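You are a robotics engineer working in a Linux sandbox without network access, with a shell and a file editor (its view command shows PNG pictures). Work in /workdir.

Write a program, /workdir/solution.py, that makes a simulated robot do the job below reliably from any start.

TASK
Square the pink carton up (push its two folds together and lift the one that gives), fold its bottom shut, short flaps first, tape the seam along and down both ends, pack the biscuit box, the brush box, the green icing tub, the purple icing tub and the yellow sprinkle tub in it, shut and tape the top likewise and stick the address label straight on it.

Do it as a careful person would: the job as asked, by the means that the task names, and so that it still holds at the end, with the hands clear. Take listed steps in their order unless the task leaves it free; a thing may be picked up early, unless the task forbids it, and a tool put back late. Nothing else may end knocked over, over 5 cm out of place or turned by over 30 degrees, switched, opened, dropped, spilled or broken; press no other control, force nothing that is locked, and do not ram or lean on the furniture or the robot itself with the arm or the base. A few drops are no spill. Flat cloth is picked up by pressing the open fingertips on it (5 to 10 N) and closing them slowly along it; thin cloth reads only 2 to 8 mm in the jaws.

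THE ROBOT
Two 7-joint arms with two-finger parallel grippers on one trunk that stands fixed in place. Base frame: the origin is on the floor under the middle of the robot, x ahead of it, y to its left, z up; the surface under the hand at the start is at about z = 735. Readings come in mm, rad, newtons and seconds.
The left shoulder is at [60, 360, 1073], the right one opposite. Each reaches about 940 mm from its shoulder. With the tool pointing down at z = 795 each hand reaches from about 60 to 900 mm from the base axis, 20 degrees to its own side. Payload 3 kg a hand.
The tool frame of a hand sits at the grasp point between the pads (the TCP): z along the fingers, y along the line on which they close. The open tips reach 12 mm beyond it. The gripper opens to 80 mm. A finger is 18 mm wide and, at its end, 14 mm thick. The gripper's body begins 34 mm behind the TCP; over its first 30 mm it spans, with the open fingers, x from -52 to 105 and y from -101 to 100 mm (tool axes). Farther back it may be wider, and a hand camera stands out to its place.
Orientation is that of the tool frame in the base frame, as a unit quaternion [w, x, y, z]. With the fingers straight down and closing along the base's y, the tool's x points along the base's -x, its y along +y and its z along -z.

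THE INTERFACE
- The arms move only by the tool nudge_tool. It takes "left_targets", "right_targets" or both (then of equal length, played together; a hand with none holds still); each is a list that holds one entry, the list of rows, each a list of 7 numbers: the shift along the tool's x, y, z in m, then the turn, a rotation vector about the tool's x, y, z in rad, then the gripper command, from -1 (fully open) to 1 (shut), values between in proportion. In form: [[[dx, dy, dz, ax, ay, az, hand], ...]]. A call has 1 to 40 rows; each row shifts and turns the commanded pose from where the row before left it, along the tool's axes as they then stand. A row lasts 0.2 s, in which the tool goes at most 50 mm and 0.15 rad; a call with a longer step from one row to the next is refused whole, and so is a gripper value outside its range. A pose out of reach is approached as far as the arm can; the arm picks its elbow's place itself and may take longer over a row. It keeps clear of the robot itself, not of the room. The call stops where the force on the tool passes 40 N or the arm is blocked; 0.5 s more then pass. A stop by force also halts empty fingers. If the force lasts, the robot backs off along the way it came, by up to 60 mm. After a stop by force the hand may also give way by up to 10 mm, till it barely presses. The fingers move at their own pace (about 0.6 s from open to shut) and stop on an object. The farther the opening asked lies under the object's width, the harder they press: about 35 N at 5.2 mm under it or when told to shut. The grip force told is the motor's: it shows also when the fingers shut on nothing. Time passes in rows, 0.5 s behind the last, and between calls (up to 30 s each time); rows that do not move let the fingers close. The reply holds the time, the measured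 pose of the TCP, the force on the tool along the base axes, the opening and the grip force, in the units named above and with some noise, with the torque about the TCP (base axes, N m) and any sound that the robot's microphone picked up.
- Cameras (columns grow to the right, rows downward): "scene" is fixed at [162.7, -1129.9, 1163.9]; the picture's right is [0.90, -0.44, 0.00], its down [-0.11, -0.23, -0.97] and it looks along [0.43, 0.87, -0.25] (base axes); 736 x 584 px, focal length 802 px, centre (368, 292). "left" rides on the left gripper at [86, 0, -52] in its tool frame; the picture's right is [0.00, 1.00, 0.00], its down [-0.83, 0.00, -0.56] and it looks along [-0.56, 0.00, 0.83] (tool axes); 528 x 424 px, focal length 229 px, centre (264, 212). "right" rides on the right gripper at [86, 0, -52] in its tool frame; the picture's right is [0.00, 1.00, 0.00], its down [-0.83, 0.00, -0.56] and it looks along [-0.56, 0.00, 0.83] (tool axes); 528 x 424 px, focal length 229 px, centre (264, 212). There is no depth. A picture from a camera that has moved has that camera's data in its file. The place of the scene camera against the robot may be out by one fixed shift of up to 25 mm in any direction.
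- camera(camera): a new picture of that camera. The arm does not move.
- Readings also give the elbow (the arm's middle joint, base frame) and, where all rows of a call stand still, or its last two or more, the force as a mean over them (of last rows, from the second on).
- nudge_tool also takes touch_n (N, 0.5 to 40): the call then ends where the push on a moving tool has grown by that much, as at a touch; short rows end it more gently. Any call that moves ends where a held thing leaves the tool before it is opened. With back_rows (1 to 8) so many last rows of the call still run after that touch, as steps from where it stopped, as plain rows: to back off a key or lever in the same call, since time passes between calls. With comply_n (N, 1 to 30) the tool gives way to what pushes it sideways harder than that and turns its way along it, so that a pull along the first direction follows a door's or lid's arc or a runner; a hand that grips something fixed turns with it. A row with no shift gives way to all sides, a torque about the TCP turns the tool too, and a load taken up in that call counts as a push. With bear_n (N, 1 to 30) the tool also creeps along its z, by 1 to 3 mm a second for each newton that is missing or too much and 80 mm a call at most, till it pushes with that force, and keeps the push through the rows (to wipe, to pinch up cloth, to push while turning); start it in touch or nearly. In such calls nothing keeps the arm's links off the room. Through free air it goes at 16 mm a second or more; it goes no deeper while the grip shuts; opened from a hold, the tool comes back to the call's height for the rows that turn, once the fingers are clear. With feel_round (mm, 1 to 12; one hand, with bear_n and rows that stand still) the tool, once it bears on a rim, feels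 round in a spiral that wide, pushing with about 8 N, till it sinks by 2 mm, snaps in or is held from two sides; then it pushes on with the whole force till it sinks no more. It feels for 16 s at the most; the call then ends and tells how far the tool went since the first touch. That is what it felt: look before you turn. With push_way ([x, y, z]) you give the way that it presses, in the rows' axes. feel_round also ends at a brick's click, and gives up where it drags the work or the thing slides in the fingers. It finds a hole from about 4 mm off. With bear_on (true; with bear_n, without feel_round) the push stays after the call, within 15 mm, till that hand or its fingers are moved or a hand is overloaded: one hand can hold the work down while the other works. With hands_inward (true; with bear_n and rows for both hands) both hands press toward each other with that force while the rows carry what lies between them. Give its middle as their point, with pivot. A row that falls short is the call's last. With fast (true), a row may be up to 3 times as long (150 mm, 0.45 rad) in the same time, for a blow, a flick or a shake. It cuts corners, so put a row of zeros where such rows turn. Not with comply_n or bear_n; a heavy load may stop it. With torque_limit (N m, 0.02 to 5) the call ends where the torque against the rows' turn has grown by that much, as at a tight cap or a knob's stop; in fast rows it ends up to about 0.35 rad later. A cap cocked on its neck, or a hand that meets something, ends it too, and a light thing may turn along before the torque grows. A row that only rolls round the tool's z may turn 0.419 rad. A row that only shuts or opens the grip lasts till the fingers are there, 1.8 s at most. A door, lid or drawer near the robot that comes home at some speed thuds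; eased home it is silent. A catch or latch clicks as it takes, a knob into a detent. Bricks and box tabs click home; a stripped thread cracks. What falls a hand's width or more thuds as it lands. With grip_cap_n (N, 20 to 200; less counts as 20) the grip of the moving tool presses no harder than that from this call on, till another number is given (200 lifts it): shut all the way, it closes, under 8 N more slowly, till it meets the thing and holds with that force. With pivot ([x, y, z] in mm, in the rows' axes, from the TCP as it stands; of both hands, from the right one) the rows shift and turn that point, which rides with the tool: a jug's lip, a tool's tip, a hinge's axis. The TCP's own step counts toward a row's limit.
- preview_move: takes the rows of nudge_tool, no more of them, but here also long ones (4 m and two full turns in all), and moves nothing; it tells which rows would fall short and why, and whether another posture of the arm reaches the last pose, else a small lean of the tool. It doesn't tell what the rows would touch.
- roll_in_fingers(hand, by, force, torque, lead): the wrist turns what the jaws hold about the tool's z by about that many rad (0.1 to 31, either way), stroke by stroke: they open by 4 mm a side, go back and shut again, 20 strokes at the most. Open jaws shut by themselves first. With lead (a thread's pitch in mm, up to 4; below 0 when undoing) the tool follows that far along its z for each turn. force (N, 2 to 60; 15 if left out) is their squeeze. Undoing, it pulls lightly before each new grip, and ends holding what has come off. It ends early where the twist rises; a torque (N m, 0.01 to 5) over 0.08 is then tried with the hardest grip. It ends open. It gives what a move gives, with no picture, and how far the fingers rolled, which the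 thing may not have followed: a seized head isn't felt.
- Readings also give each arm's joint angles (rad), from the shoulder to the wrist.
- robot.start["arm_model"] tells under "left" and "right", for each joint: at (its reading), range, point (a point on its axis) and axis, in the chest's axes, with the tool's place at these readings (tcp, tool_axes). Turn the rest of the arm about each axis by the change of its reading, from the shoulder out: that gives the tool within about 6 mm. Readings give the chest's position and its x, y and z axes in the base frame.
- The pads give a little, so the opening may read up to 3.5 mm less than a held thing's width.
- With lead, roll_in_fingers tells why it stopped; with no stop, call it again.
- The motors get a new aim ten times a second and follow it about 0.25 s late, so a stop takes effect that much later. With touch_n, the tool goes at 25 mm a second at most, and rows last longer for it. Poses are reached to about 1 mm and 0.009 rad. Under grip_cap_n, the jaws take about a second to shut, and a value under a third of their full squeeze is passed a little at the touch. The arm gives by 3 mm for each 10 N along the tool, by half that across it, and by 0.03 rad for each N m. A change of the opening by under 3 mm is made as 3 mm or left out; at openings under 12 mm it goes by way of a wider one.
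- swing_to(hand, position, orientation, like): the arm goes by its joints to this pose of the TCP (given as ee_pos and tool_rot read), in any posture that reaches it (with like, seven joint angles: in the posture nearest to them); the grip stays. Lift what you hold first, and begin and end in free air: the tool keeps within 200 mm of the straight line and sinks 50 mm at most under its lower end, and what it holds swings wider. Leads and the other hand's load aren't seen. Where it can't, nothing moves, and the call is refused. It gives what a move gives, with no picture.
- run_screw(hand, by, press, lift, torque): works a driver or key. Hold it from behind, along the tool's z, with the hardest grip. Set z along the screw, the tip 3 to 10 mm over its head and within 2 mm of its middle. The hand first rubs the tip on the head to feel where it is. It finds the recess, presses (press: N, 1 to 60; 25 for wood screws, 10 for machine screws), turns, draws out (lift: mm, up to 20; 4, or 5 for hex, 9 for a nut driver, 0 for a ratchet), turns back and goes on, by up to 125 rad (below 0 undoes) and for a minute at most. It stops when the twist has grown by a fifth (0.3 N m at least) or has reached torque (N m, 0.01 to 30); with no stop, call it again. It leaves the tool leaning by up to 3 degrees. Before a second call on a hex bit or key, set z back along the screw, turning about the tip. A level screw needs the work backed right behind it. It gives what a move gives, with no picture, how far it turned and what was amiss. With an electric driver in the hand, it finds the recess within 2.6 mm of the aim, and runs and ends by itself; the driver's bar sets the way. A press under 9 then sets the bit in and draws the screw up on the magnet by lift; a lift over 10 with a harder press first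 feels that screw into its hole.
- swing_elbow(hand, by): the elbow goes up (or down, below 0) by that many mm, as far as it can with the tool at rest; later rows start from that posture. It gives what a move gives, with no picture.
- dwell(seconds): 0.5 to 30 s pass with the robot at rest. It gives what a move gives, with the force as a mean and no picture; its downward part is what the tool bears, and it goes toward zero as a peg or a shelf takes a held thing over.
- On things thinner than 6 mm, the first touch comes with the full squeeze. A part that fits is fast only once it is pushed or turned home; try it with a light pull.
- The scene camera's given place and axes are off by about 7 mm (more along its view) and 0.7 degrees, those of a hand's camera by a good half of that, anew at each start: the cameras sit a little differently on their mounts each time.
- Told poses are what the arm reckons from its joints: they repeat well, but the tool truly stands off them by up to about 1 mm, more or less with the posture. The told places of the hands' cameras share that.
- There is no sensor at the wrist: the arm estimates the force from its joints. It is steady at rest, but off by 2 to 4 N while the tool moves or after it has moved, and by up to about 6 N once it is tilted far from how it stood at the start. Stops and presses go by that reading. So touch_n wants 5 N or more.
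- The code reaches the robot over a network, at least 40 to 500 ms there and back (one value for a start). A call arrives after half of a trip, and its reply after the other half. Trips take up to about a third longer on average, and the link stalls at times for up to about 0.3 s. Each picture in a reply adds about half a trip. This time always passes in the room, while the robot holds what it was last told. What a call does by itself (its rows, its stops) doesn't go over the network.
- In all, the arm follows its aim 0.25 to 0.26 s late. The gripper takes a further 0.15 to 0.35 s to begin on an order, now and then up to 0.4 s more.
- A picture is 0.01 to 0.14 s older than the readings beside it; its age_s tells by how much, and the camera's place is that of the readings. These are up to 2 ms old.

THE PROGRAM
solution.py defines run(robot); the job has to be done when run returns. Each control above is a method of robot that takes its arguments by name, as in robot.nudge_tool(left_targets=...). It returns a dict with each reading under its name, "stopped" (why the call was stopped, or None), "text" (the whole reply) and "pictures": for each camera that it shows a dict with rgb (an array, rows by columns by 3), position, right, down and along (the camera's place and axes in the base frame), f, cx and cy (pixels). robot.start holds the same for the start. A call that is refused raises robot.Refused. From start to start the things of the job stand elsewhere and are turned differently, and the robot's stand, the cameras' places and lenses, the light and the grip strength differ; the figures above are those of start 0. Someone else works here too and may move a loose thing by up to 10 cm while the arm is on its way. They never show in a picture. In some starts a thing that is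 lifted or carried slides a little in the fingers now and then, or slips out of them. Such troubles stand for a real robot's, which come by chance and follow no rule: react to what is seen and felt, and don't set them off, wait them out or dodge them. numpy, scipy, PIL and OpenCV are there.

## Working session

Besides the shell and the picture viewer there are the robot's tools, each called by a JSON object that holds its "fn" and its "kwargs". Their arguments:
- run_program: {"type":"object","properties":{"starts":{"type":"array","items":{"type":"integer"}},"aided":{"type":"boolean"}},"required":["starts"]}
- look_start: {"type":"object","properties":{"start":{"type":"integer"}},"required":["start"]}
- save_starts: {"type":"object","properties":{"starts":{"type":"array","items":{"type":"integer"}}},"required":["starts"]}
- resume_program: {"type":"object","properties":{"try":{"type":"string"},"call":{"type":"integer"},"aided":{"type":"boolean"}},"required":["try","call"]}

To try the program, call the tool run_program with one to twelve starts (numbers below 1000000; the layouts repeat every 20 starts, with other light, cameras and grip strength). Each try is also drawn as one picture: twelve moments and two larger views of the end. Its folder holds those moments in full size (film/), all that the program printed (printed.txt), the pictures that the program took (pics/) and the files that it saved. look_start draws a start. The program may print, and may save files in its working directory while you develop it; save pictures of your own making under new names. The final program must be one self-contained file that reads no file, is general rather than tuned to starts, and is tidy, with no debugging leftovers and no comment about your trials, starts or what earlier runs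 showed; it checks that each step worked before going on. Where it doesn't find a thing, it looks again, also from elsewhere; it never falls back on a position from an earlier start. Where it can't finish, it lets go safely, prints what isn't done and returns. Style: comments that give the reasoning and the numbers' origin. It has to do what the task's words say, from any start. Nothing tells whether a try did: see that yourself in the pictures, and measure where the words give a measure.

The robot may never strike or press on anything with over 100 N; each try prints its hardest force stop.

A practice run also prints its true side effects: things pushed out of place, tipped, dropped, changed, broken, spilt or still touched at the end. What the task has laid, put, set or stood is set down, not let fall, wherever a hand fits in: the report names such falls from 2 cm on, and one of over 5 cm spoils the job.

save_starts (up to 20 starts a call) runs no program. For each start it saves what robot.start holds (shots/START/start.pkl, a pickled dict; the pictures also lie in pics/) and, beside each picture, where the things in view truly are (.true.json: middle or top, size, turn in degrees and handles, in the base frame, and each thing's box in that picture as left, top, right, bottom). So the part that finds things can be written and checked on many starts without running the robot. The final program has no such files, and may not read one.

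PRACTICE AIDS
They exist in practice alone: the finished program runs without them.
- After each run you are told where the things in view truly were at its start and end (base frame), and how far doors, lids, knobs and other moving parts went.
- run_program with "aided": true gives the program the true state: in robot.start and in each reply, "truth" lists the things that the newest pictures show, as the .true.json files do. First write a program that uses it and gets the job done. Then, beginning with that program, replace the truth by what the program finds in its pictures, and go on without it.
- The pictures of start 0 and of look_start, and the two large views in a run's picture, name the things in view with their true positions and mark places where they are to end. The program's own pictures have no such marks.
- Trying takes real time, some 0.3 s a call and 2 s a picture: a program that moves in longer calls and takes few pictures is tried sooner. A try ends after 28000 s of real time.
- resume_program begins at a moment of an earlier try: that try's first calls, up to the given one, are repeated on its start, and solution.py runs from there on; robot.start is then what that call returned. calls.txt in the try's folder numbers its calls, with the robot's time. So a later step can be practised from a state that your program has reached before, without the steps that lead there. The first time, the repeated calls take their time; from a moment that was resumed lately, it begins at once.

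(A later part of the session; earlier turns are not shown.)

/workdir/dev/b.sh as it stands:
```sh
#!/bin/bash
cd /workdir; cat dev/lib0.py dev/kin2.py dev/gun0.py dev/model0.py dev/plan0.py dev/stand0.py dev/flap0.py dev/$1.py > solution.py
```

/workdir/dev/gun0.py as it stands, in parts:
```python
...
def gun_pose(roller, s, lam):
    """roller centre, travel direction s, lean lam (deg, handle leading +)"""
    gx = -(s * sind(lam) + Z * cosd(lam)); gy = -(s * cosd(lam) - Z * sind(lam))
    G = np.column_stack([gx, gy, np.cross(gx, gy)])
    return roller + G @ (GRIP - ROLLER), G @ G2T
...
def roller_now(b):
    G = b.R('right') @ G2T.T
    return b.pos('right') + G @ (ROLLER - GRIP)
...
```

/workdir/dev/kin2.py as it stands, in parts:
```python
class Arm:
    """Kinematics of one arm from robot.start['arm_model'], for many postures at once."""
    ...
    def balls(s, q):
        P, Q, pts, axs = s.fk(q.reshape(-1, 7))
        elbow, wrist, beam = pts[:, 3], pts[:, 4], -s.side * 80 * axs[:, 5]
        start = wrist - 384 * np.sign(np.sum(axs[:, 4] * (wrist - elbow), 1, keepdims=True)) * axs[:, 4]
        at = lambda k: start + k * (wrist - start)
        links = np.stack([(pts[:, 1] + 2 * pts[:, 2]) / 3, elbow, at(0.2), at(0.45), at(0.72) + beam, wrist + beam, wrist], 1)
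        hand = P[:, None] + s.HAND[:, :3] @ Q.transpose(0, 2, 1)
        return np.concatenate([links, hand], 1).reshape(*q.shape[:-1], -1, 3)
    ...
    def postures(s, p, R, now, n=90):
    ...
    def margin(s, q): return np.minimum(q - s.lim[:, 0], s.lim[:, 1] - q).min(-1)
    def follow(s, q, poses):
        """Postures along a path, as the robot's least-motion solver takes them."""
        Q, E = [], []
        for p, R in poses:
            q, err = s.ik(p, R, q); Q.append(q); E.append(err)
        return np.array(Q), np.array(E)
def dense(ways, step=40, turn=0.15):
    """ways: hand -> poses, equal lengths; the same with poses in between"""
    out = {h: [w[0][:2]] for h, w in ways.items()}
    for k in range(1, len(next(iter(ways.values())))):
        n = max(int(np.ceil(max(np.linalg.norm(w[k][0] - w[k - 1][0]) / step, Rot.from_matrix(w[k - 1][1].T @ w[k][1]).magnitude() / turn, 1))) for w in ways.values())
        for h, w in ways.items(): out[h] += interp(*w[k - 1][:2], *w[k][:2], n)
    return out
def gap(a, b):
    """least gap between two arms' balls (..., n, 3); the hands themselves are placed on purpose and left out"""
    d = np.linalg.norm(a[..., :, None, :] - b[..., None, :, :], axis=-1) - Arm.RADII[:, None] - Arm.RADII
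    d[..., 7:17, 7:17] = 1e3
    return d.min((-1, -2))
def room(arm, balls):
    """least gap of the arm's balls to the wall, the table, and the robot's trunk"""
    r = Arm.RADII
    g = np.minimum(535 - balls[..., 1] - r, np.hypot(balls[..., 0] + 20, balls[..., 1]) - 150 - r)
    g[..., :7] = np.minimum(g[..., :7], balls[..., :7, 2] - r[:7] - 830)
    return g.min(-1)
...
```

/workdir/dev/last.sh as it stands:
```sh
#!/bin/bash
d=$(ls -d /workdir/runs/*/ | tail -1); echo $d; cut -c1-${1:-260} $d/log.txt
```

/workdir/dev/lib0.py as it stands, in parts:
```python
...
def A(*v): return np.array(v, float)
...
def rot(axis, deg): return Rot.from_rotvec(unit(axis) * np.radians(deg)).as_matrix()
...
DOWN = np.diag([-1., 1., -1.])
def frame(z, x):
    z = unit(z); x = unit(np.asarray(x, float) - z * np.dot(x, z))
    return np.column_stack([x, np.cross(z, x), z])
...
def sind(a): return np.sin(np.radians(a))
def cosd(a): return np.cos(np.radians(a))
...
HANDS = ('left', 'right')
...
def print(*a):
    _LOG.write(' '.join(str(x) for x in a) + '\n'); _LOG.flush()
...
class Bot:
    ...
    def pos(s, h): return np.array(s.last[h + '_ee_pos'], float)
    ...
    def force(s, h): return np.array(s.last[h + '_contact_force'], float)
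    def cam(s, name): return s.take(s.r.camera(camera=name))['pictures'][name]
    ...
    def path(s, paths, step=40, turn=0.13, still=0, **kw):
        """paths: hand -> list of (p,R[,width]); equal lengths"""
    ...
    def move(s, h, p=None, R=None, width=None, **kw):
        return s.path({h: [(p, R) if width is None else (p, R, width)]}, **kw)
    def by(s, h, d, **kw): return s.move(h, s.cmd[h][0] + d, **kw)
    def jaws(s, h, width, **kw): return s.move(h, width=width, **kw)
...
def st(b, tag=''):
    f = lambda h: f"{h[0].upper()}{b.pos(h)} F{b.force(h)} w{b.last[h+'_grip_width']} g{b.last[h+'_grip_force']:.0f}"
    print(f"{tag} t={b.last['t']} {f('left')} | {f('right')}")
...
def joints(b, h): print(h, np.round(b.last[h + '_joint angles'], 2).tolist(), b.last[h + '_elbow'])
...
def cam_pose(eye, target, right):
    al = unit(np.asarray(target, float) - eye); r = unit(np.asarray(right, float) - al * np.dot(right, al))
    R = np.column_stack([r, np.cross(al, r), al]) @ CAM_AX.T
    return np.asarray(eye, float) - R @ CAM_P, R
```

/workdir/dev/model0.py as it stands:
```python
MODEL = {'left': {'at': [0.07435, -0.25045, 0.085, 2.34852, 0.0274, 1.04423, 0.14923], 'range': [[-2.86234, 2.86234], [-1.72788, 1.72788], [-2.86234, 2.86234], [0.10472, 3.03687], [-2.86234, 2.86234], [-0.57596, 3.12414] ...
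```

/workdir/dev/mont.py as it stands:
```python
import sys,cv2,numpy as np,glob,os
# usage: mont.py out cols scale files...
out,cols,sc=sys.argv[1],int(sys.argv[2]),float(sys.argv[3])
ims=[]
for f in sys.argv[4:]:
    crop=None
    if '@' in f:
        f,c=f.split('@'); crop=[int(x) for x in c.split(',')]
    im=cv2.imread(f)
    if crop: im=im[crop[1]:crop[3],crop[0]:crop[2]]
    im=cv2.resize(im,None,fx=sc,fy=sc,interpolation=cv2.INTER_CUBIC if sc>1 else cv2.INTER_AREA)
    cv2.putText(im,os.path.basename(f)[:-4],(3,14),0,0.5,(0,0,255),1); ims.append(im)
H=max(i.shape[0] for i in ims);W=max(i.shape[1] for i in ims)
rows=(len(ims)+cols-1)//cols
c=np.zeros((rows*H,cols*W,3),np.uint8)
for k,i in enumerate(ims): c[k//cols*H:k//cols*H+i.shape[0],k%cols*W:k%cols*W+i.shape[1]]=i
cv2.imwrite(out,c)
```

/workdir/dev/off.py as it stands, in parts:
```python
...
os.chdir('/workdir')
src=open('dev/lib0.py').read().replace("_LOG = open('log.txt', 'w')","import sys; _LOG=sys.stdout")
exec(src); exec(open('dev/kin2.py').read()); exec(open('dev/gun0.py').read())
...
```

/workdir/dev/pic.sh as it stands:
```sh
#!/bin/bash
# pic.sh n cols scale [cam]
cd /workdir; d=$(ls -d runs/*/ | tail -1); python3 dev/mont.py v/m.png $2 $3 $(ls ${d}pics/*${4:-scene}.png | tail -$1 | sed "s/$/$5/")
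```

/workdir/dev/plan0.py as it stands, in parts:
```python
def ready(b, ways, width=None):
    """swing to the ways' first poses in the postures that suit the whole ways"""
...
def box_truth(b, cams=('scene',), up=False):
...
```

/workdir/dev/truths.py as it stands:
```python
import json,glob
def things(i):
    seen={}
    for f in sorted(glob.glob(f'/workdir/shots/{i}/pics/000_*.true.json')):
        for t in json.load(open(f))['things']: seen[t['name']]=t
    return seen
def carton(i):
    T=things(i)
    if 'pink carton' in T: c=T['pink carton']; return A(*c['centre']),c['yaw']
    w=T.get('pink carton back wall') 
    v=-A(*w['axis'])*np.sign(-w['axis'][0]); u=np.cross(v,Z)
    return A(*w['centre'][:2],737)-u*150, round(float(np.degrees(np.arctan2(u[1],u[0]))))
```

```bash
cd /workdir; dev/last.sh 250 | grep -v ^ready ; tail -1 $(ls -d runs/*/ | tail -1)calls.txt; dev/pic.sh 12 6 0.75 scene @150,60,440,420
```

```text
/workdir/runs/030_start4/
box [453.9  -3.9 911.5] -104.0 90 bbf=87.1 bw=91.1 fbf=87.2 lbf=89.6 ltf=0.0 lw=88.9 rbf=104.4 rw=88.9
 t=199.2 L[475.8  82.6 928.1] F[-1.5 -0.3 20.9] w56.0 g0 | R[ 408.9 -176.  1062.8] F[ 1.5  0.6 -3.4] w21.8 g24
box [456.   -3.4 911.5] -103.0 90 bbf=90.3 bw=91.7 fbf=90.3 ftf=0.8 lbf=90.0 ltf=0.0 lw=88.3 rbf=103.9
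   >> heard: rip
touch roller [ 425.6 -119.2  867.9] F [-0.3 -5.1 -2.4] tq [-0.61, 0.42, 0.19] w 22.1 h [ 36.1  -0.8 -16.7] ([382.0, 17.0, 861.0], -103.0, 90) [90.3, 90.3]
up roller [ 425.9 -119.7  908.4] F [ 0.4 -2.3 -4. ] tq [-0.15, 0.2, 0.22] w 22.1 h [ 36.   -0.6 -16.5] ([382.0, 17.0, 861.0], -103.0, 90) [90.3, 90.3]
corner roller [ 428.  -108.9  929. ] F [-0.8 -0.1 -4.1] tq [0.15, 0.06, 0.34] w 22.1 h [ 35.9  -0.  -16.1] ([382.0, 17.0, 861.0], -103.0, 90) [90.3, 90.3]
-90 roller [431.7 -90.4 927.5] F [-0.1 -2.  -0.3] tq [0.33, 0.13, 0.51] w 22.1 h [ 36.5   0.2 -16. ] ([382.0, 17.0, 861.0], -103.0, 90) [90.3, 90.3]
   >> heard: snap, rip
-70 roller [437.3 -70.8 927.1] F [ 0.3 -3.9  8.3] tq [0.37, 0.22, 0.58] w 21.8 h [ 35.7  -0.4 -16.7] ([382.0, 17.0, 861.0], -103.0, 90) [90.3, 90.4]
   >> heard: rip
-40 roller [444.  -41.1 927. ] F [-0.1 -2.8  9.1] tq [0.3, 0.25, 0.49] w 21.8 h [ 36.1   0.1 -16.1] ([382.0, 17.0, 861.0], -103.0, 90) [90.3, 90.4]
   >> heard: rip
-10 roller [451.3 -11.6 926.9] F [ 0.7 -4.2  7.3] tq [0.41, 0.13, 0.51] w 21.8 h [ 36.1   0.  -16.4] ([382.0, 17.0, 861.0], -103.0, 90) [90.3, 90.4]
   >> heard: rip
10 roller [455.7   7.  926.8] F [ 2.  -3.8  9. ] tq [0.49, 0.26, 0.36] w 21.8 h [ 36.3  -0.5 -16. ] ([382.0, 17.0, 861.0], -103.0, 90) [90.4, 90.4]
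let go roller [455.5   7.4 926.8] F [ 2.1 -3.8  9. ] tq [0.5, 0.26, 0.37] w 21.8 h [ 36.2  -0.4 -16.3] ([382.0, 17.0, 861.0], -103.0, 90) [90.3, 90.4]
away roller [456.1   8.4 927. ] F [ 0.2 -0.6  8.2] tq [0.33, 0.23, 0.13] w 21.8 h [ 36.2  -0.  -16.1] ([382.0, 17.0, 861.0], -103.0, 90) [90.3, 90.4]
   >> heard: rip
30 roller [460.1  25.1 927.5] F [ 0.8 -3.8  9.2] tq [0.05, 0.07, 0.53] w 22.1 h [ 35.9  -0.4 -16.2] ([382.0, 17.0, 861.0], -103.0, 90) [90.3, 90.4]
   >> heard: rip
55 roller [466.6  46.9 926.7] F [ 0.3 -1.1  6.2] tq [-0.17, 0.38, 0.32] w 22.1 h [ 36.7  -0.7 -16.6] ([382.0, 17.0, 861.0], -103.0, 90) [90.3, 90.4]
   >> heard: rip, rip
80 roller [472.   71.1 925.7] F [ 0.6 -0.5  1.9] tq [-0.29, 0.25, 0.38] w 22.4 h [ 36.7  -0.8 -15.9] ([382.0, 17.0, 861.0], -103.0, 90) [90.3, 90.3]
   >> heard: rip
100 roller [477.1  91.1 925.3] F [-0.1 -1.2  2.6] tq [0.0, 0.43, 0.39] w 22.4 h [ 37.1  -1.5 -17. ] ([382.0, 17.0, 861.0], -103.0, 90) [90.3, 90.3]
30 roller [480.1 103.8 925.1] F [-0.1 -1.   2. ] tq [-0.33, 0.4, 0.34] w 22.4 h [ 36.5  -1.8 -16.2] ([383.0, 18.0, 863.0], -103.0, 90) [90.3, 90.3]
60 roller [482.2 106.8 923.3] F [ 1.  -1.5  4.6] tq [-0.59, 0.54, 0.4] w 22.7 h [ 36.4  -1.5 -15.8] ([383.0, 19.0, 864.0], -103.0, 90) [90.3, 90.3]
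90 roller [483.2 107.7 918.5] F [-0.4 -2.1  4.9] tq [-0.57, 0.35, 0.72] w 23.2 h [ 37.2  -3.8 -16. ] ([382.0, 17.0, 861.0], -103.0, 90) [90.2, 90.3]
-15 roller [483.3 107.  905.3] F [-0.5 -1.3  7. ] tq [-0.76, 0.34, 0.64] w 25.2 h [ 37.5  -7.2 -16.1] ([382.0, 17.0, 861.0], -103.0, 90) [90.3, 90.3]
   >> heard: rip
-30 roller [483.1 106.1 890. ] F [ 1.9 -0.6  6.8] tq [-0.87, 0.44, 0.5] w 27.4 h [ 37.6 -10.9 -14.7] ([382.0, 17.0, 861.0], -103.0, 90) [90.3, 90.3]
-45 roller [483.2 105.6 876.1] F [ 1.7 -0.7  6.2] tq [-1.0, 0.52, 0.4] w 29.7 h [ 37.2 -14.5 -12.9] ([382.0, 17.0, 861.0], -103.0, 90) [90.3, 90.3]
40 roller [482.6 104.7 874.9] F [ 0.2 -1.3  5.6] tq [-1.04, 0.41, 0.44] w 31.4 h [ 37.5 -16.6 -11.5] ([382.0, 17.0, 861.0], -103.0, 90) [90.3, 90.4]
30 roller [481.8 104.5 874.2] F [0.1 0.6 8.9] tq [-1.29, 0.61, 0.35] w 33.3 h [ 37.3 -19.8 -10.6] ([382.0, 17.0, 861.0], -103.0, 90) [90.3, 90.4]
20 roller [481.6 103.6 874.5] F [ 2.2 -0.3 11.6] tq [-1.38, 0.69, 0.43] w 36.1 h [ 37.7 -23.1  -9.5] ([381.0, 17.0, 861.0], -103.0, 90) [90.2, 90.4]
137 281.6 s camera
```

View /workdir/v/m.png

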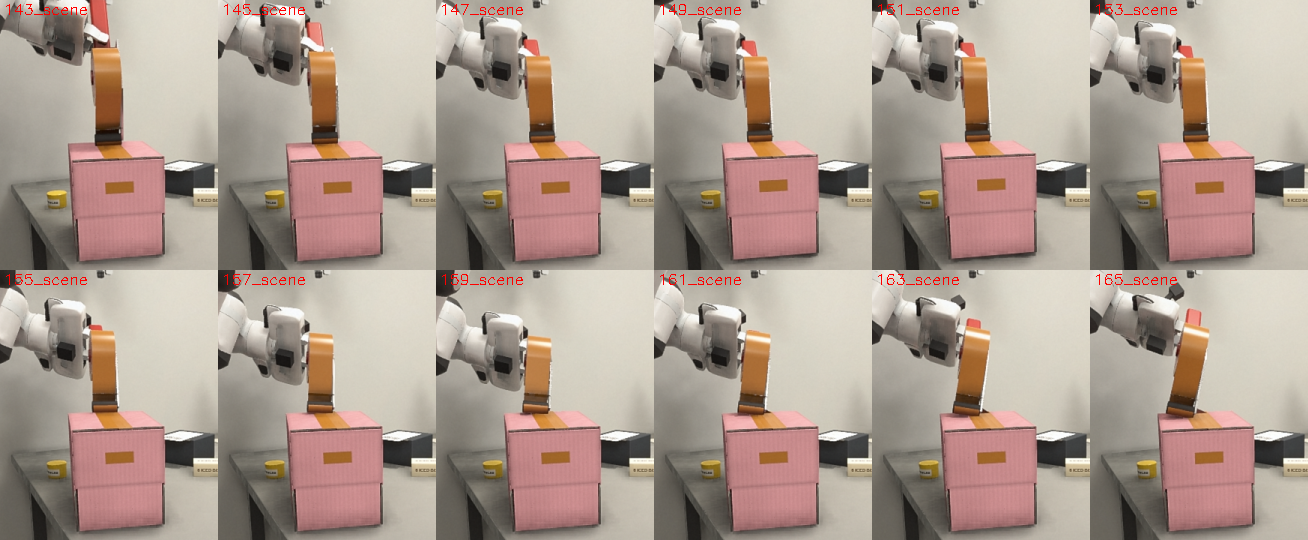

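```bash
cd /workdir; cat dev/off.py | head -30; cat > dev/scan1.py <<'EOF'
import sys, json, pickle, numpy as np
src = ''.join(open(f'dev/{n}.py').read() for n in ('lib0','kin2','gun0','model0','plan0','stand0','flap0'))
src = src.replace("_LOG = open('log.txt', 'w')", "_LOG = sys.stdout")
exec(src)
arms = {k: Arm(MODEL[k], A(0, 0, 1073), sd) for k, sd in zip(HANDS, (1, -1))}
NOW = {'left': A(0.27, -0.4, -0.07, 2.36, -0.03, 1.18, 0.22), 'right': A(0.06, -0.4, 0.11, 2.36, 0.05, 1.18, 0.15)}
EOF
cat > /tmp/t.py <<'EOF'
exec(open('dev/scan1.py').read())
for run in ('029', '030'):
  L=[json.loads(l) for l in open(f'runs/{run}_start4/joints.jsonl')]
  for r in L[-3:] if run=='029' else L[20:32:2]:
    if 'left_joint angles' not in r: continue
    Bl=arms['left'].balls(np.array(r['left_joint angles'])[None])[0]; Br=arms['right'].balls(np.array(r['right_joint angles'])[None])[0]
    d=np.linalg.norm(Bl[:,None]-Br[None],axis=-1)-Arm.RADII[:,None]-Arm.RADII
    i=np.unravel_index(d.argmin(),d.shape); print(run, r['t'], gap(Bl,Br), d.min(), i, r['right_ee_pos'], r['right_joint angles'])
EOF
python3 /tmp/t.py; cat > /tmp/t2.py <<'EOF'
import sys; sys.path.insert(0,'dev')
from truths import *
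for i in range(20):
    T=things(i); c=carton(i)
    print(i, c if not isinstance(c,dict) else (c['centre'],c['yaw']), ' '.join(f"{n.split()[0][:3]}{'' if 'box' not in n else 'B'}({t['centre'][0]:.0f},{t['centre'][1]:.0f})" for n,t in T.items() if not n.startswith('pink')))
EOF
python3 /tmp/t2.py
```

```text
import pickle, os
os.chdir('/workdir')
src=open('dev/lib0.py').read().replace("_LOG = open('log.txt', 'w')","import sys; _LOG=sys.stdout")
exec(src); exec(open('dev/kin2.py').read()); exec(open('dev/gun0.py').read())
S0=pickle.load(open('shots/0/start.pkl','rb'))
K={h:Arm(S0['arm_model'][h],np.array(S0['chest position'])) for h in HANDS}
np.set_printoptions(precision=2,suppress=True,linewidth=200)
def best(h,way):
    k=K[h]; P=dense(way); q=k.postures(*P[0])
    if not len(q): return -1,None,None
    Q,E,pts=k.follow(q,P)
    sc=k.margin(Q.reshape(-1,7)).reshape(Q.shape).min((0,2))-10*np.maximum(E.max(0)-0.01,0)
    sc=np.minimum(sc,(pts[:,:,3,2].min(0)-1000)/300)
    sc=np.minimum(sc,(((1 if h=='left' else -1)*pts[:,:,3,1]).min(0)-120)/200)
    if h=='left': sc=np.minimum(sc,(470-pts[:,:,3:,1].max((0,2)))/200)
    i=np.argmax(sc); return sc[i],Q[:,i],pts[:,i]
029 221.4 10.729722546472786 10.729722546472786 (np.int64(5), np.int64(7)) [424.5, -124.1, 1117.9] [0.438, -0.59, 0.361, 2.73, -1.342, 0.777, -1.159]
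030 227.0 82.98096582555263 82.98096582555263 (np.int64(5), np.int64(7)) [448.4, -23.4, 1120.3] [0.424, -0.279, 0.511, 2.443, -1.33, 0.935, -1.075]
030 229.5 96.36724894151843 96.36724894151843 (np.int64(5), np.int64(7)) [448.7, -23.3, 1120.3] [0.424, -0.281, 0.511, 2.443, -1.33, 0.934, -1.075]
030 232.0 247.09420469361203 238.44543256914125 (np.int64(7), np.int64(7)) [448.5, -23.1, 1120.3] [0.424, -0.279, 0.513, 2.443, -1.332, 0.935, -1.072]Traceback (most recent call last):
  File "/tmp/t2.py", line 4, in <module>
    T=things(i); c=carton(i)
                   ~~~~~~^^^
  File "/workdir/dev/truths.py", line 9, in carton
    if 'pink carton' in T: c=T['pink carton']; return A(*c['centre']),c['yaw']
                                                      ^
NameError: name 'A' is not defined
```

```bash
cd /workdir; cat dev/truths.py; cat > /tmp/t2.py <<'EOF'
exec(open('dev/scan1.py').read()); exec(open('dev/truths.py').read())
for i in range(20):
    T=things(i); c,yaw=carton(i); u=A(cosd(yaw),sind(yaw),0); m=c+75*u
    print(i, f"mid({m[0]:.0f},{m[1]:.0f}) {yaw:.0f}", ' '.join(f"{n.split()[0][:3]}({t['centre'][0]:.0f},{t['centre'][1]:.0f})" for n,t in sorted(T.items()) if not n.startswith('pink')))
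EOF
python3 /tmp/t2.py
cat > /tmp/t3.py <<'EOF'
exec(open('dev/scan1.py').read())
def stroke(top, s):
    G = lambda al, up, lam: gun_pose(top + s * al + Z * up, s, lam)
    w1 = [G(-150, 30, 0), G(-135, -45, 0), G(-115, -45, 0), G(-115, 12, 0), G(-90, 12, 10), G(0, 12, 15)]
    w2 = [G(0, 12, 15), G(90, 12, 15), G(120, 12, 50), G(115, -45, 52), G(115, -45, 25), G(160, 30, 25)]
    return w1, w2
def best1(h, way):
    k = arms[h]; P = dense({h: way})[h]; q = k.postures(*P[0], NOW[h], 60)
    if not len(q): return None
    Q, E = k.follow(q, P); B = k.balls(Q)
    sc = np.minimum(k.margin(Q).min(0) - 10 * np.maximum(E.max(0) - 0.01, 0), room(k, B).min(0) / 100)
    o = np.argsort(-sc)[:8]; return sc[o], B[:, o], Q[:, o]
def case(x, y, z, az):
    s = A(cosd(az), sind(az), 0); top = A(x, y, z); side = -np.cross(Z, s)
    w1, w2 = stroke(top, s); n1 = len(dense({'r': w1})['r'])
    r = best1('right', w1 + w2[1:])
    if r is None: return -1, -1, -1
    def hold(p, d, lean):
        R = frame(-Z * cosd(lean) - d * sind(lean), d); t = p - R @ A(9, 0, 12.4); return [(t + Z * 60, R), (t, R)]
    def pair(l, sl):
        if l is None: return np.full(len(r[0]), -1.)
        g = gap(l[1][-1][None, :, None], r[1][sl][::2, None]).min(0) / 100 - 0.15
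        return np.minimum(g, l[0][:, None]).max(0)
    h1 = np.max([pair(best1('left', hold(top + s * 82, s, ln)), slice(0, n1)) for ln in (45, 60)], 0)
    h2 = np.max([pair(best1('left', hold(top + side * 62 + s * al, side, ln)), slice(n1, None)) for ln, al in ((30, 0), (50, 0))], 0)
    i = np.argmax(np.minimum(np.minimum(h1, h2), r[0])); return r[0][i], h1[i], h2[i]
for z in (914.5, 843):
  for az in (75, 90, 105, 120, 135, 150, 180):
    print(z, az, ' | '.join(' '.join('%3.0f' % (100 * np.clip(v, -.99, .99)) for v in case(x, y, z, az)) for x, y in ((420, -50), (420, 50), (500, -50), (500, 50), (620, -50), (620, 50))))
EOF
time python3 /tmp/t3.py
```

```text
import json,glob
def things(i):
    seen={}
    for f in sorted(glob.glob(f'/workdir/shots/{i}/pics/000_*.true.json')):
        for t in json.load(open(f))['things']: seen[t['name']]=t
    return seen
def carton(i):
    T=things(i)
    if 'pink carton' in T: c=T['pink carton']; return A(*c['centre']),c['yaw']
    w=T.get('pink carton back wall') 
    v=-A(*w['axis'])*np.sign(-w['axis'][0]); u=np.cross(v,Z)
    return A(*w['centre'][:2],737)-u*150, round(float(np.degrees(np.arctan2(u[1],u[0]))))
0 mid(563,-127) -108 add(811,202) bis(786,44) bru(792,-124) gre(752,-253) pur(564,355) red(636,-384) yel(658,207)
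1 mid(447,-19) -83 add(575,345) bis(682,77) bru(627,212) gre(692,-3) lab(600,337) pur(405,297) red(519,-265) yel(390,446)
2 mid(515,40) -90 add(630,345) bis(782,221) bru(704,-9) gre(723,-145) lab(656,345) pur(518,286) red(554,-286) yel(407,414)
3 mid(551,-25) -108 add(728,268) bis(783,119) bru(743,-155) gre(659,-251) pur(682,390) red(611,-379) yel(530,249)
4 mid(508,-27) -88 add(744,262) bis(765,119) bru(735,-85) gre(747,-213) pur(537,416) red(541,-348) yel(409,281)
5 mid(578,-62) -93 add(642,274) bis(791,118) bru(781,-79) gre(745,-205) lab(668,278) pur(542,406) red(594,-317) yel(443,236)
6 mid(393,-40) -95 add(560,237) bis(680,30) bru(573,-107) car(808,-269) gre(527,-233) lab(584,248) pur(413,226) yel(327,216)
7 mid(499,-111) -99 add(636,270) bis(737,85) bru(689,-72) gre(684,-264) lab(659,258) pur(487,361) red(531,-378) yel(449,212)
8 mid(515,-20) -64 add(726,233) bis(813,81) bru(711,24) car(882,-215) gre(657,-261) pur(635,215) red(562,-398) yel(439,226)
9 mid(478,-83) -101 add(590,284) bis(481,167) bru(648,-118) car(839,-273) gre(659,-236) lab(611,299) pur(345,348) yel(465,302)
10 mid(513,-67) -77 add(662,273) bis(721,78) bru(739,-78) gre(715,-246) pur(460,202) yel(556,318)
11 mid(634,-54) -98 add(695,291) bis(847,70) bru(799,-85) gre(801,-210) pur(530,242) red(638,-387) yel(503,333)
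12 mid(561,-4) -80 add(770,215) bis(745,45) bru(736,-158) gre(635,-241) pur(547,243) yel(845,29)
13 mid(505,-91) -106 add(711,234) bis(769,68) bru(716,-93) gre(666,-256) lab(734,245) pur(544,392) yel(416,156)
14 mid(415,-60) -90 add(530,245) bis(661,51) bru(590,-120) car(769,-245) gre(623,-237) lab(556,245) pur(318,321) red(454,-386) yel(319,161)
15 mid(489,-44) -71 add(619,203) bis(791,139) bru(687,-148) gre(700,18) lab(645,201) pur(416,316) yel(632,316)
16 mid(490,2) -100 add(665,294) bis(702,145) bru(689,-49) gre(655,-196) pur(492,252) yel(506,416)
17 mid(632,-32) -99 add(748,240) bis(807,80) bru(803,-70) gre(792,-231) lab(773,248) pur(619,228) red(677,-358) yel(535,241)
18 mid(504,-101) -92 add(551,240) bis(736,146) bru(713,-104) gre(726,-247) lab(575,230) pur(403,214) red(560,-368) yel(437,345)
19 mid(502,-19) -81 add(601,339) bis(749,93) bru(660,215) gre(748,-41) lab(626,346) pur(399,284) yel(519,215)
914.5 75 -31  35 -58 | -30  36 -22 | -32  31 -72 | -60  35 -42 |  46  24 -99 | -99  27 -99
914.5 90 -10  36 -29 |   0  33 -22 |  36  32 -62 |  26  35 -45 |  50  24 -99 |   7  28 -99
914.5 105 -18  33  26 |  13  18   0 |  34  36 -19 |  41  35 -31 |  39  29 -99 |  32  29 -74
914.5 120 -61  21  81 | -23  13  30 | -26  32  66 |  37  32   6 |  12  36  -0 |  34  36 -40
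914.5 135 -99 -24  89 | -99  -5  73 | -59   3  84 | -82  17  62 |   4  42  68 |   0  34  25
914.5 150 -99  11  80 | -99  14  68 | -44  13  99 | -65   4  82 | -99  18  97 | -99   8  84
914.5 180 -99 -81  49 | -91 -47  35 | -77   0  70 |  -7 -56  58 |  22  17  99 |  33   3  98
843 75 -99   6 -67 | -36  32   0 |   6  36 -58 | -67  35 -17 |  32  28 -99 | -99  32 -99
843 90   9  32  -6 |   3  32   3 | -21  34 -42 |  30  33 -20 |  29  30 -99 | -15  35 -77
843 105 -13  34  63 |  18  22  25 |  15  33 -15 |  13  32  -5 |  18  36 -99 |   5  36 -61
843 120 -61  11  86 | -22  16  71 |   9  30  74 |  18  34  22 | -24  36 -21 |   1  34 -31
843 135 -99   0  97 | -70 -18  84 | -99   0  87 | -30   7  76 |  -0  29  60 |  -4  29  63
843 150 -99  12  80 | -99  10  68 | -44  13  99 | -65   1  92 | -99   3  88 | -99   0  87
843 180 -99 -44  52 | -99 -44  37 | -69 -25  72 | -60 -30  60 |  21  15  99 |  27   7  98
real	0m12.443s
user	0m12.200s
sys	0m0.424s
```

```bash
cd /workdir; cat > /tmp/t4.py <<'EOF'
exec(open('dev/scan1.py').read())
np.set_printoptions(precision=2, suppress=True, linewidth=200)
k = arms['right']
def pose_best(p, R):
    q = k.postures(p, R, NOW['right'], 200)
    if not len(q): return -1, None, 0
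    m = k.margin(q); r = room(k, k.balls(q)) / 100; sc = np.minimum(m, r); i = np.argmax(sc); return sc[i], q[i], r[i] < m[i]
for z in (914.5, 843):
 for x, y in ((400, -30), (510, -30), (620, -30)):
  for az in (75, 90, 105, 120):
    s = A(cosd(az), sind(az), 0); top = A(x, y, z); G = lambda al, up, lam: gun_pose(top + s * al + Z * up, s, lam)
    out = [pose_best(*G(*a)) for a in ((-118, -45, 0), (0, 12, 12), (115, 12, 50), (118, -45, 50))]
    print(z, x, az, ' '.join('%5.2f%s' % (o[0], 'r' if o[2] else ' ') for o in out), out[0][1], out[3][1])
EOF
time python3 /tmp/t4.py
```

```text
914.5 400 75  0.05   0.07r  0.75r  0.74r [ 1.4  -0.82 -0.41  2.99 -1.59  1.36 -1.  ] [ 0.68  0.96  0.9   1.38 -1.79  2.04 -1.86]
914.5 400 90  0.14   0.03r  0.52r  0.53r [-0.04 -0.84  0.56  2.9  -1.97  0.15 -0.65] [ 0.41  1.16  1.35  1.73 -2.21  2.21 -1.93]
914.5 400 105  0.26   0.11r -0.22r -0.20r [ 0.39 -0.56  0.04  2.78 -2.6   0.28 -0.44] [ 0.63  0.53  0.89  1.98 -1.73  1.63 -1.74]
914.5 400 120  0.31   0.46r -0.72r -0.69r [ 1.47 -0.95 -1.22  2.73 -2.54  0.47 -1.39] [ 0.99  0.2   0.49  2.25 -1.69  1.25 -1.66]
914.5 510 75  0.30   0.78   0.74   0.72r [-0.13 -0.55  0.67  2.73 -1.61  0.47 -0.86] [ 0.75  1.    0.63  1.11 -1.76  1.8  -2.01]
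914.5 510 90  0.46   0.67   0.93   0.91r [-0.39 -0.46  0.78  2.57 -2.36  0.24 -0.34] [ 0.61  0.8   0.76  1.54 -1.82  1.67 -1.91]
914.5 510 105  0.42   0.66   0.74r  0.77r [-1.49  0.97  1.82  2.62 -2.44  0.77 -1.41] [ 0.48  0.62  0.87  1.89 -1.89  1.51 -1.83]
914.5 510 120  0.41   0.61   0.28r  0.29r [ 1.79 -1.19 -1.5   2.44 -2.46  0.54 -1.78] [ 0.24  0.46  1.08  2.19 -2.01  1.33 -1.75]
914.5 620 75  0.61   1.03  -1.00  -1.00  [-0.66 -0.26  1.05  2.43 -1.81  0.48 -0.79] None
914.5 620 90  0.59   0.95   0.87   0.81r [-1.42  0.27  1.78  2.36 -2.27  0.58 -0.9 ] [ 0.76  0.87  0.39  1.26 -1.71  1.39 -2.02]
914.5 620 105  0.40   0.88   1.00r  0.96  [ 1.94 -1.13 -1.53  2.29 -2.47  0.75 -1.62] [ 0.57  0.65  0.58  1.68 -1.9   1.26 -1.89]
914.5 620 120  0.50r  0.59   0.88   0.82  [-1.65 -0.44  1.9   2.1   2.35  0.53  1.03] [ 0.57  0.4   0.51  2.   -2.04  1.   -1.73]
843 400 75  0.03   0.14r  0.76   0.68  [ 0.7  -0.53  0.24  3.   -1.56  0.92 -0.72] [ 0.71  1.05  0.83  1.36 -1.79  2.   -1.78]
843 400 90  0.11   0.03r  0.51r  0.54r [-0.01 -0.61  0.68  2.92 -2.17  0.41 -0.33] [ 0.5   1.11  1.14  1.7  -2.08  2.08 -1.78]
843 400 105  0.17   0.11r -0.20r -0.16r [ 0.78 -0.41 -0.33  2.87 -2.67  0.57 -0.44] [ 0.84  0.6   0.65  1.96 -1.72  1.57 -1.62]
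843 400 120  0.15   0.40  -0.68r -0.66r [-1.54  1.54  1.48  2.82 -2.71  0.8  -1.89] [ 1.05  0.37  0.44  2.23 -1.77  1.31 -1.53]
843 510 75  0.31r  0.74   0.72   0.62  [-0.37 -0.41  0.98  2.72 -1.82  0.55 -0.55] [ 0.79  1.1   0.57  1.08 -1.75  1.76 -1.93]
843 510 90  0.41   0.65   0.91   0.82  [-0.49 -0.29  0.95  2.63 -2.43  0.47 -0.24] [ 0.66  0.9   0.69  1.52 -1.85  1.66 -1.82]
843 510 105  0.19   0.63   0.77r  0.79r [ 1.77 -0.87 -1.51  2.62 -2.68  0.79 -1.16] [ 0.61  0.71  0.71  1.87 -1.92  1.49 -1.72]
843 510 120  0.19   0.43   0.28r  0.29r [ 1.84 -1.39 -1.66  2.45 -2.67  0.62 -1.8 ] [ 0.46  0.54  0.84  2.17 -2.08  1.35 -1.63]
843 620 75  0.61   1.00  -1.00  -1.00  [-1.28 -0.17  1.72  2.43 -1.99  0.61 -0.58] None
843 620 90  0.42   0.93   0.82r  0.75  [-0.95  0.3   1.31  2.38 -2.44  0.69 -0.72] [ 0.79  0.98  0.35  1.23 -1.74  1.38 -1.94]
843 620 105  0.20   0.66   0.94   0.87r [ 2.   -1.13 -1.69  2.29 -2.67  0.75 -1.46] [ 0.71  0.74  0.41  1.66 -1.91  1.23 -1.78]
843 620 120  0.34   0.38   0.81   0.74  [ 1.34  0.54 -1.09  2.12  2.52  0.64  0.9 ] [ 0.65  0.53  0.43  1.98 -2.12  1.06 -1.62]
real	0m4.442s
user	0m4.599s
sys	0m0.036s
```

```bash
cd /workdir; cat > /tmp/t3.py <<'EOF'
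exec(open('dev/scan1.py').read())
np.set_printoptions(precision=2, suppress=True, linewidth=200)
def stroke(top, s):
    G = lambda al, up, lam: gun_pose(top + s * al + Z * up, s, lam)
    w1 = [G(-150, 30, 0), G(-135, -45, 0), G(-115, -45, 0), G(-115, 12, 0), G(-90, 12, 10), G(0, 12, 12), G(95, 12, 12), G(100, 12, 50)]
    w2 = [G(100, 12, 50), G(120, 12, 50), G(115, -45, 52), G(115, -45, 25), G(160, -20, 35)]
    return w1, w2
def best1(h, way, n=100):
    k = arms[h]; P = dense({h: way})[h]; q = k.postures(*P[0], NOW[h], n)
    if not len(q): return None
    Q, E = k.follow(q, P); B = k.balls(Q)
    sc = np.minimum(k.margin(Q).min(0) - 10 * np.maximum(E.max(0) - 0.01, 0), room(k, B).min(0) / 100)
    o = np.argsort(-sc)[:16]; return sc[o], B[:, o], Q[:, o]
def case(x, y, z, az):
    s = A(cosd(az), sind(az), 0); top = A(x, y, z); side = -np.cross(Z, s)
    w1, w2 = stroke(top, s); n1 = len(dense({'r': w1})['r'])
    r = best1('right', w1 + w2[1:], 150)
    if r is None: return 'none'
    res = []
    for al in (-60, 0):
      for ang in (-45, 0, 45):
        for lean in (10, 30, 50):
            d = rot(Z, ang) @ side; R = frame(-Z * cosd(lean) - d * sind(lean), d); t = top + side * 62 + s * al - R @ A(9, 0, 12.4)
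            l = best1('left', [(t + Z * 60, R), (t, R)], 60)
            if l is None: continue
            g = gap(l[1][-1][None, :, None], r[1][n1::2, None]).min(0) / 100 - 0.15
            m = np.minimum(np.minimum(g, l[0][:, None]), r[0]); i, j = np.unravel_index(m.argmax(), m.shape)
            res.append((round(m.max(), 2), al, ang, lean, round(g[i, j], 2), round(l[0][i], 2)))
    res.sort(reverse=True)
    return round(r[0][0], 2), [tuple(float(v) for v in x) for x in res[:3]]
for z in (914.5, 843):
  for az in (90, 100, 110):
    for x, y in ((455, 0), (510, 0), (570, 0)):
        print(z, az, x, y, case(x, y, z, az))
EOF
time python3 /tmp/t3.py
```

```text
914.5 90 455 0 (np.float64(0.26), [(0.2, -60.0, 45.0, 10.0, 0.2, 1.11), (0.17, 0.0, -45.0, 10.0, 0.17, 0.69), (0.17, -60.0, 45.0, 30.0, 0.17, 1.16)])
914.5 90 510 0 (np.float64(0.43), [(0.15, 0.0, 45.0, 30.0, 0.15, 1.24), (0.14, 0.0, -45.0, 10.0, 0.14, 0.53), (0.07, 0.0, 0.0, 10.0, 0.07, 0.9)])
914.5 90 570 0 (np.float64(0.6), [(0.06, 0.0, 0.0, 10.0, 0.06, 1.08), (0.05, 0.0, 45.0, 30.0, 0.05, 1.08), (-0.02, 0.0, -45.0, 10.0, -0.02, 0.5)])
914.5 100 455 0 (np.float64(0.28), [(0.24, 0.0, 0.0, 30.0, 0.24, 0.85), (0.23, 0.0, 45.0, 50.0, 0.23, 1.02), (0.23, -60.0, 45.0, 30.0, 0.23, 1.1)])
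914.5 100 510 0 (np.float64(0.4), [(0.17, 0.0, -45.0, 10.0, 0.17, 0.66), (0.17, -60.0, 45.0, 10.0, 0.17, 1.16), (0.15, 0.0, 45.0, 30.0, 0.15, 1.14)])
914.5 100 570 0 (np.float64(0.44), [(0.13, 0.0, 45.0, 30.0, 0.13, 1.14), (0.09, 0.0, -45.0, 10.0, 0.09, 0.5), (0.07, 0.0, 0.0, 10.0, 0.07, 1.11)])
914.5 110 455 0 (np.float64(0.15), [(0.15, 0.0, 45.0, 50.0, 0.24, 0.93), (0.15, 0.0, 45.0, 30.0, 0.16, 0.86), (0.15, 0.0, 0.0, 50.0, 0.19, 1.12)])
914.5 110 510 0 (np.float64(0.39), [(0.28, 0.0, 0.0, 30.0, 0.28, 0.53), (0.27, -60.0, 0.0, 10.0, 0.27, 1.18), (0.27, -60.0, -45.0, 10.0, 0.27, 0.87)])
914.5 110 570 0 (np.float64(0.39), [(0.16, 0.0, -45.0, 10.0, 0.16, 0.65), (0.13, 0.0, 45.0, 30.0, 0.13, 0.99), (0.1, 0.0, 0.0, 10.0, 0.1, 1.15)])
843 90 455 0 (np.float64(0.24), [(0.24, 0.0, 45.0, 50.0, 0.38, 1.13), (0.24, 0.0, 0.0, 30.0, 0.35, 1.06), (0.24, -60.0, 45.0, 50.0, 0.28, 1.03)])
843 90 510 0 (np.float64(0.4), [(0.24, -60.0, 45.0, 30.0, 0.26, 1.04), (0.22, -60.0, 45.0, 10.0, 0.22, 1.02), (0.19, -60.0, 0.0, 10.0, 0.19, 1.04)])
843 90 570 0 (np.float64(0.46), [(0.15, 0.0, 45.0, 30.0, 0.15, 0.97), (0.14, 0.0, -45.0, 10.0, 0.14, 0.53), (0.07, 0.0, 0.0, 10.0, 0.07, 0.87)])
843 100 455 0 (np.float64(0.26), [(0.26, 0.0, 45.0, 50.0, 0.46, 1.05), (0.26, 0.0, 0.0, 50.0, 0.31, 0.9), (0.26, 0.0, 0.0, 30.0, 0.54, 1.12)])
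843 100 510 0 (np.float64(0.25), [(0.25, 0.0, 45.0, 50.0, 0.28, 1.07), (0.25, 0.0, 0.0, 30.0, 0.34, 1.0), (0.25, -60.0, 45.0, 30.0, 0.32, 1.08)])
843 100 570 0 (np.float64(0.25), [(0.18, -60.0, 45.0, 10.0, 0.18, 0.9), (0.17, 0.0, -45.0, 10.0, 0.17, 0.66), (0.15, 0.0, 45.0, 30.0, 0.15, 0.97)])
843 110 455 0 (np.float64(0.17), [(0.17, 0.0, 45.0, 50.0, 0.5, 0.94), (0.17, 0.0, 0.0, 50.0, 0.58, 1.01), (0.17, 0.0, 0.0, 30.0, 0.7, 1.15)])
843 110 510 0 (np.float64(0.16), [(0.16, 0.0, 45.0, 50.0, 0.38, 1.12), (0.16, 0.0, 45.0, 30.0, 0.17, 1.03), (0.16, 0.0, 0.0, 50.0, 0.36, 0.85)])
843 110 570 0 (np.float64(0.18), [(0.18, 0.0, 45.0, 50.0, 0.19, 1.01), (0.18, 0.0, 0.0, 30.0, 0.28, 0.9), (0.18, -60.0, 45.0, 30.0, 0.25, 0.97)])
real	0m10.754s
user	0m10.433s
sys	0m0.504s
```

```bash
cd /workdir; cat >> dev/gun0.py <<'EOF'
def brief(b, tag, cam='scene'):
    b.truth = {}; b.cam(cam); g = b.truth.get('red tape gun'); R, p = b.R('right'), b.pos('right')
    c = b.truth.get('pink carton')
    print(tag, 'roller', roller_now(b), 'F', b.force('right'), 'tq', b.last['right_torque'], 'w', b.last['right_grip_width'], 'h', g and R.T @ (A(*g['handles'][0]) - p),
          c and (c['centre'], c['yaw'], c['tilt']), [t['now'] for n, t in sorted(b.truth.items()) if n.endswith(('front bottom flap', 'back bottom flap'))])
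def pressed(top, s, al, up, psi, N, lam):
    """roller on the surface point (al, up) whose normal leans psi from the vertical toward s, pressing with N"""
    nrm = Z * cosd(psi) + s * sind(psi); ax = s * sind(lam) + Z * cosd(lam); F = -N * nrm
    give = 1.7 * F - 1.47 * ax * (ax @ F)
    return gun_pose(top + s * al + Z * up + 13 * nrm + give, s, lam)
def press_pose(p, d, lean):
    R = frame(-Z * cosd(lean) - d * sind(lean), d); return p - R @ A(9, 0, 12.4), R
EOF
cat > dev/e15.py <<'EOF'
def run(robot):
    b = Bot(robot)
    C, a, n = box_truth(b); s = -a; top = C + Z * 3
    G = lambda *x: pressed(top, s, *x)
    b.path({'left': [press_pose(top + s * 82 - Z * 3, s, k) for k in (0, 15, 30, 45, 58)]}, turn=0.08); b.jaws('left', 56, still=3); st(b)
    C, a, n = box_truth(b); s = -a; top = C + Z * 3
    b.move('right', *G(-120, -45, -90, 0, 0), step=5)
    b.move('right', *G(-108, -45, -90, 5.5, 0), step=2, still=3); brief(b, 'touch')
    b.move('right', *G(-108, -1, -90, 5, 0), step=3, still=3); brief(b, 'up')
    b.path({'right': [G(-108, -1, -70, 5, 0), G(-107.5, -0.5, -45, 6, 0), G(-107, 0, -20, 8, 0), G(-105, 0, 0, 10, 0)]}, step=2, still=3); brief(b, 'corner')
    b.path({'right': [G(-80, 0, 0, 9, 5), G(10, 0, 0, 8, 10)]}, step=5, still=3); brief(b, 'mid')
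    b.by('left', Z * 30 + s * 20, step=5)
    b.by('left', Z * 100 + s * 150 + X * 100, step=30); ready(b, {'left': [(A(600, 430, 1250), DOWN)]})
    b.path({'right': [G(70, 0, 0, 8, 12), G(90, 0, 0, 7, 15)]}, step=5, still=3); brief(b, 'end')
    b.path({'right': [G(92, 0, 0, 5, 30), G(96, 0, 0, 4, 50)]}, step=5, turn=0.06, still=3); brief(b, 'lean')
    side = -np.cross(Z, s); d = rot(Z, 45) @ side
    hold = press_pose(top + side * 62 - s * 20 - Z * 3.5, d, 30)
    b.jaws('left', 0)
    ready(b, {'left': [(hold[0] + Z * 150 + side * 60, hold[1]), (hold[0] + Z * 20, hold[1]), hold]})
    b.move('left', hold[0] + Z * 20, step=15); b.move('left', *hold, step=3, still=2); st(b); brief(b, 'held')
    b.move('right', *G(106, 0, 0, 4.5, 50), step=3)
    for psi in (25, 50, 70, 90):
        b.move('right', *G(107.5, -0.5, psi, 5 if psi != 50 else 7, 50), step=2, still=3); brief(b, psi)
    for up in (-25, -55):
        b.move('right', *G(108, up, 90, 5.5, 52), step=3, still=3); brief(b, up)
    for lam in (44, 38, 32, 26):
        b.move('right', *G(108, -55, 90, 5, lam), step=3, turn=0.04, still=3); brief(b, lam)
    b.by('right', s * 30, step=3, still=2); brief(b, 'off')
    b.by('right', s * 30 + Z * 60, step=6, still=2); brief(b, 'off')
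    b.by('left', Z * 150 + side * 60, step=15)
    b.by('right', Z * 120, step=20); b.by('right', -s * 250, step=20)
    ready(b, {'left': [cam_pose(top + s * 300 + Z * 100, top + s * 100 - Z * 30, -side)]}); b.cam('left')
EOF
dev/b.sh e15
```

```text
(no output)
```

{"fn": "resume_program", "kwargs": {"try": "runs/028_start4", "call": 85, "aided": true}}

```text
start 4: the program ran to its end; ended at 301 s after 55 calls; force stops 0; side effects: parcel gun is still touched; picture: runs/031_start4/film.png
truly, at the start (base frame, mm): pink carton middle [505.0, 48.0, 737.0], turned -88.0 degrees; biscuit box middle [765.0, 119.0, 752.0], turned -30.0 degrees; pink carton inside top [460.0, 46.0, 813.0], turned -88.0 degrees; brush box middle [735.0, -85.0, 745.0], turned -105.0 degrees; green icing tub middle [747.0, -213.0, 753.0], turned -69.0 degrees; purple icing tub middle [537.0, 416.0, 753.0], turned -84.0 degrees; yellow sprinkle tub middle [409.0, 281.0, 753.0], turned -60.0 degrees; address label middle [744.0, 262.0, 810.0], turned -62.0 degrees; pink carton back top flap middle [600.0, -98.0, 746.0], turned to 0.0 degrees (shut 90.0, open 0.0); pink carton right top flap middle [597.0, -128.0, 739.0], turned to -0.0 degrees (shut 90.0, open 0.0); pink carton back wall middle [511.0, -102.0, 746.0], turned to 178.0 degrees (shut 90.0, open 0.0); pink carton right wall middle [513.0, -132.0, 739.0], turned to 2.0 degrees (shut 90.0, open 0.0); pink carton back bottom flap middle [423.0, -106.0, 746.0], turned to 0.0 degrees (shut 90.0, open 0.0); pink carton right bottom flap middle [428.0, -136.0, 739.0], turned to -0.0 degrees (shut 90.0, open 0.0); pink carton front top flap middle [594.0, 52.0, 737.0], turned to 0.0 degrees (shut 90.0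, open 0.0); red tape gun middle [541.0, -348.0, 764.0], turned 9.0 degrees
truly, at the end (base frame, mm): pink carton middle [349.0, -175.0, 861.0], turned -95.0 degrees; biscuit box middle [765.0, 119.0, 752.0], turned -30.0 degrees; pink carton inside top [426.0, -182.0, 906.0], turned -95.0 degrees; brush box middle [735.0, -85.0, 745.0], turned -105.0 degrees; green icing tub middle [747.0, -213.0, 753.0], turned -69.0 degrees; yellow sprinkle tub middle [409.0, 281.0, 753.0], turned -60.0 degrees; address label middle [744.0, 262.0, 810.0], turned -62.0 degrees; red tape gun middle [444.0, -57.0, 1070.0], turned -103.0 degrees; pink carton left bottom flap middle [431.0, -116.0, 908.0], turned to 89.9 degrees (shut 90.0, open 0.0); pink carton left wall middle [435.0, -78.0, 861.0], turned to 88.3 degrees (shut 90.0, open 0.0); pink carton back bottom flap middle [464.0, -190.0, 912.0], turned to 90.2 degrees (shut 90.0, open 0.0); pink carton front bottom flap middle [387.0, -179.0, 912.0], turned to 90.3 degrees (shut 90.0, open 0.0); label feeder middle [767.0, 274.0, 772.0], turned -62.0 degrees; pink carton back wall middle [502.0, -194.0, 861.0], turned to 91.7 degrees (shut 90.0, open 0.0); pink carton right bottom flap middle [420.0, -254.0, 899.0], turned to 103.8 degrees (shut 90.0, open 0.0); pink carton left top flap middle [435.0, -78.0, 777.0], turned to 0.0 degrees (shut 90.0, open 0.0)
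truly, parts that move: pink carton back top flap turns from 90 (shut) to 0 (open) degrees: 0 at the start, 0 to 0.6 on the way, 0.6 at the end; pink carton right top flap turns from 90 (shut) to 0 (open) degrees: -0 at the start, -0 to -0 on the way, -0 at the end; pink carton back wall turns from 90 (shut) to 0 (open) degrees: 178 at the start, 91.1 to 178 on the way, 91.7 at the end; pink carton right wall turns from 90 (shut) to 0 (open) degrees: 2 at the start, 2 to 88.9 on the way, 88.3 at the end; pink carton back bottom flap turns from 90 (shut) to 0 (open) degrees: 0 at the start, 0 to 90.7 on the way, 90.2 at the end; pink carton right bottom flap turns from 90 (shut) to 0 (open) degrees: -0 at the start, -0 to 104.4 on the way, 103.8 at the end; pink carton front top flap turns from 90 (shut) to 0 (open) degrees: 0 at the start, 0 to 0.8 on the way, 0.8 at the end; pink carton left bottom flap turns from 90 (shut) to 0 (open) degrees: 89.6 at the start, 89.6 to 94.2 on the way, 89.9 at the end
```

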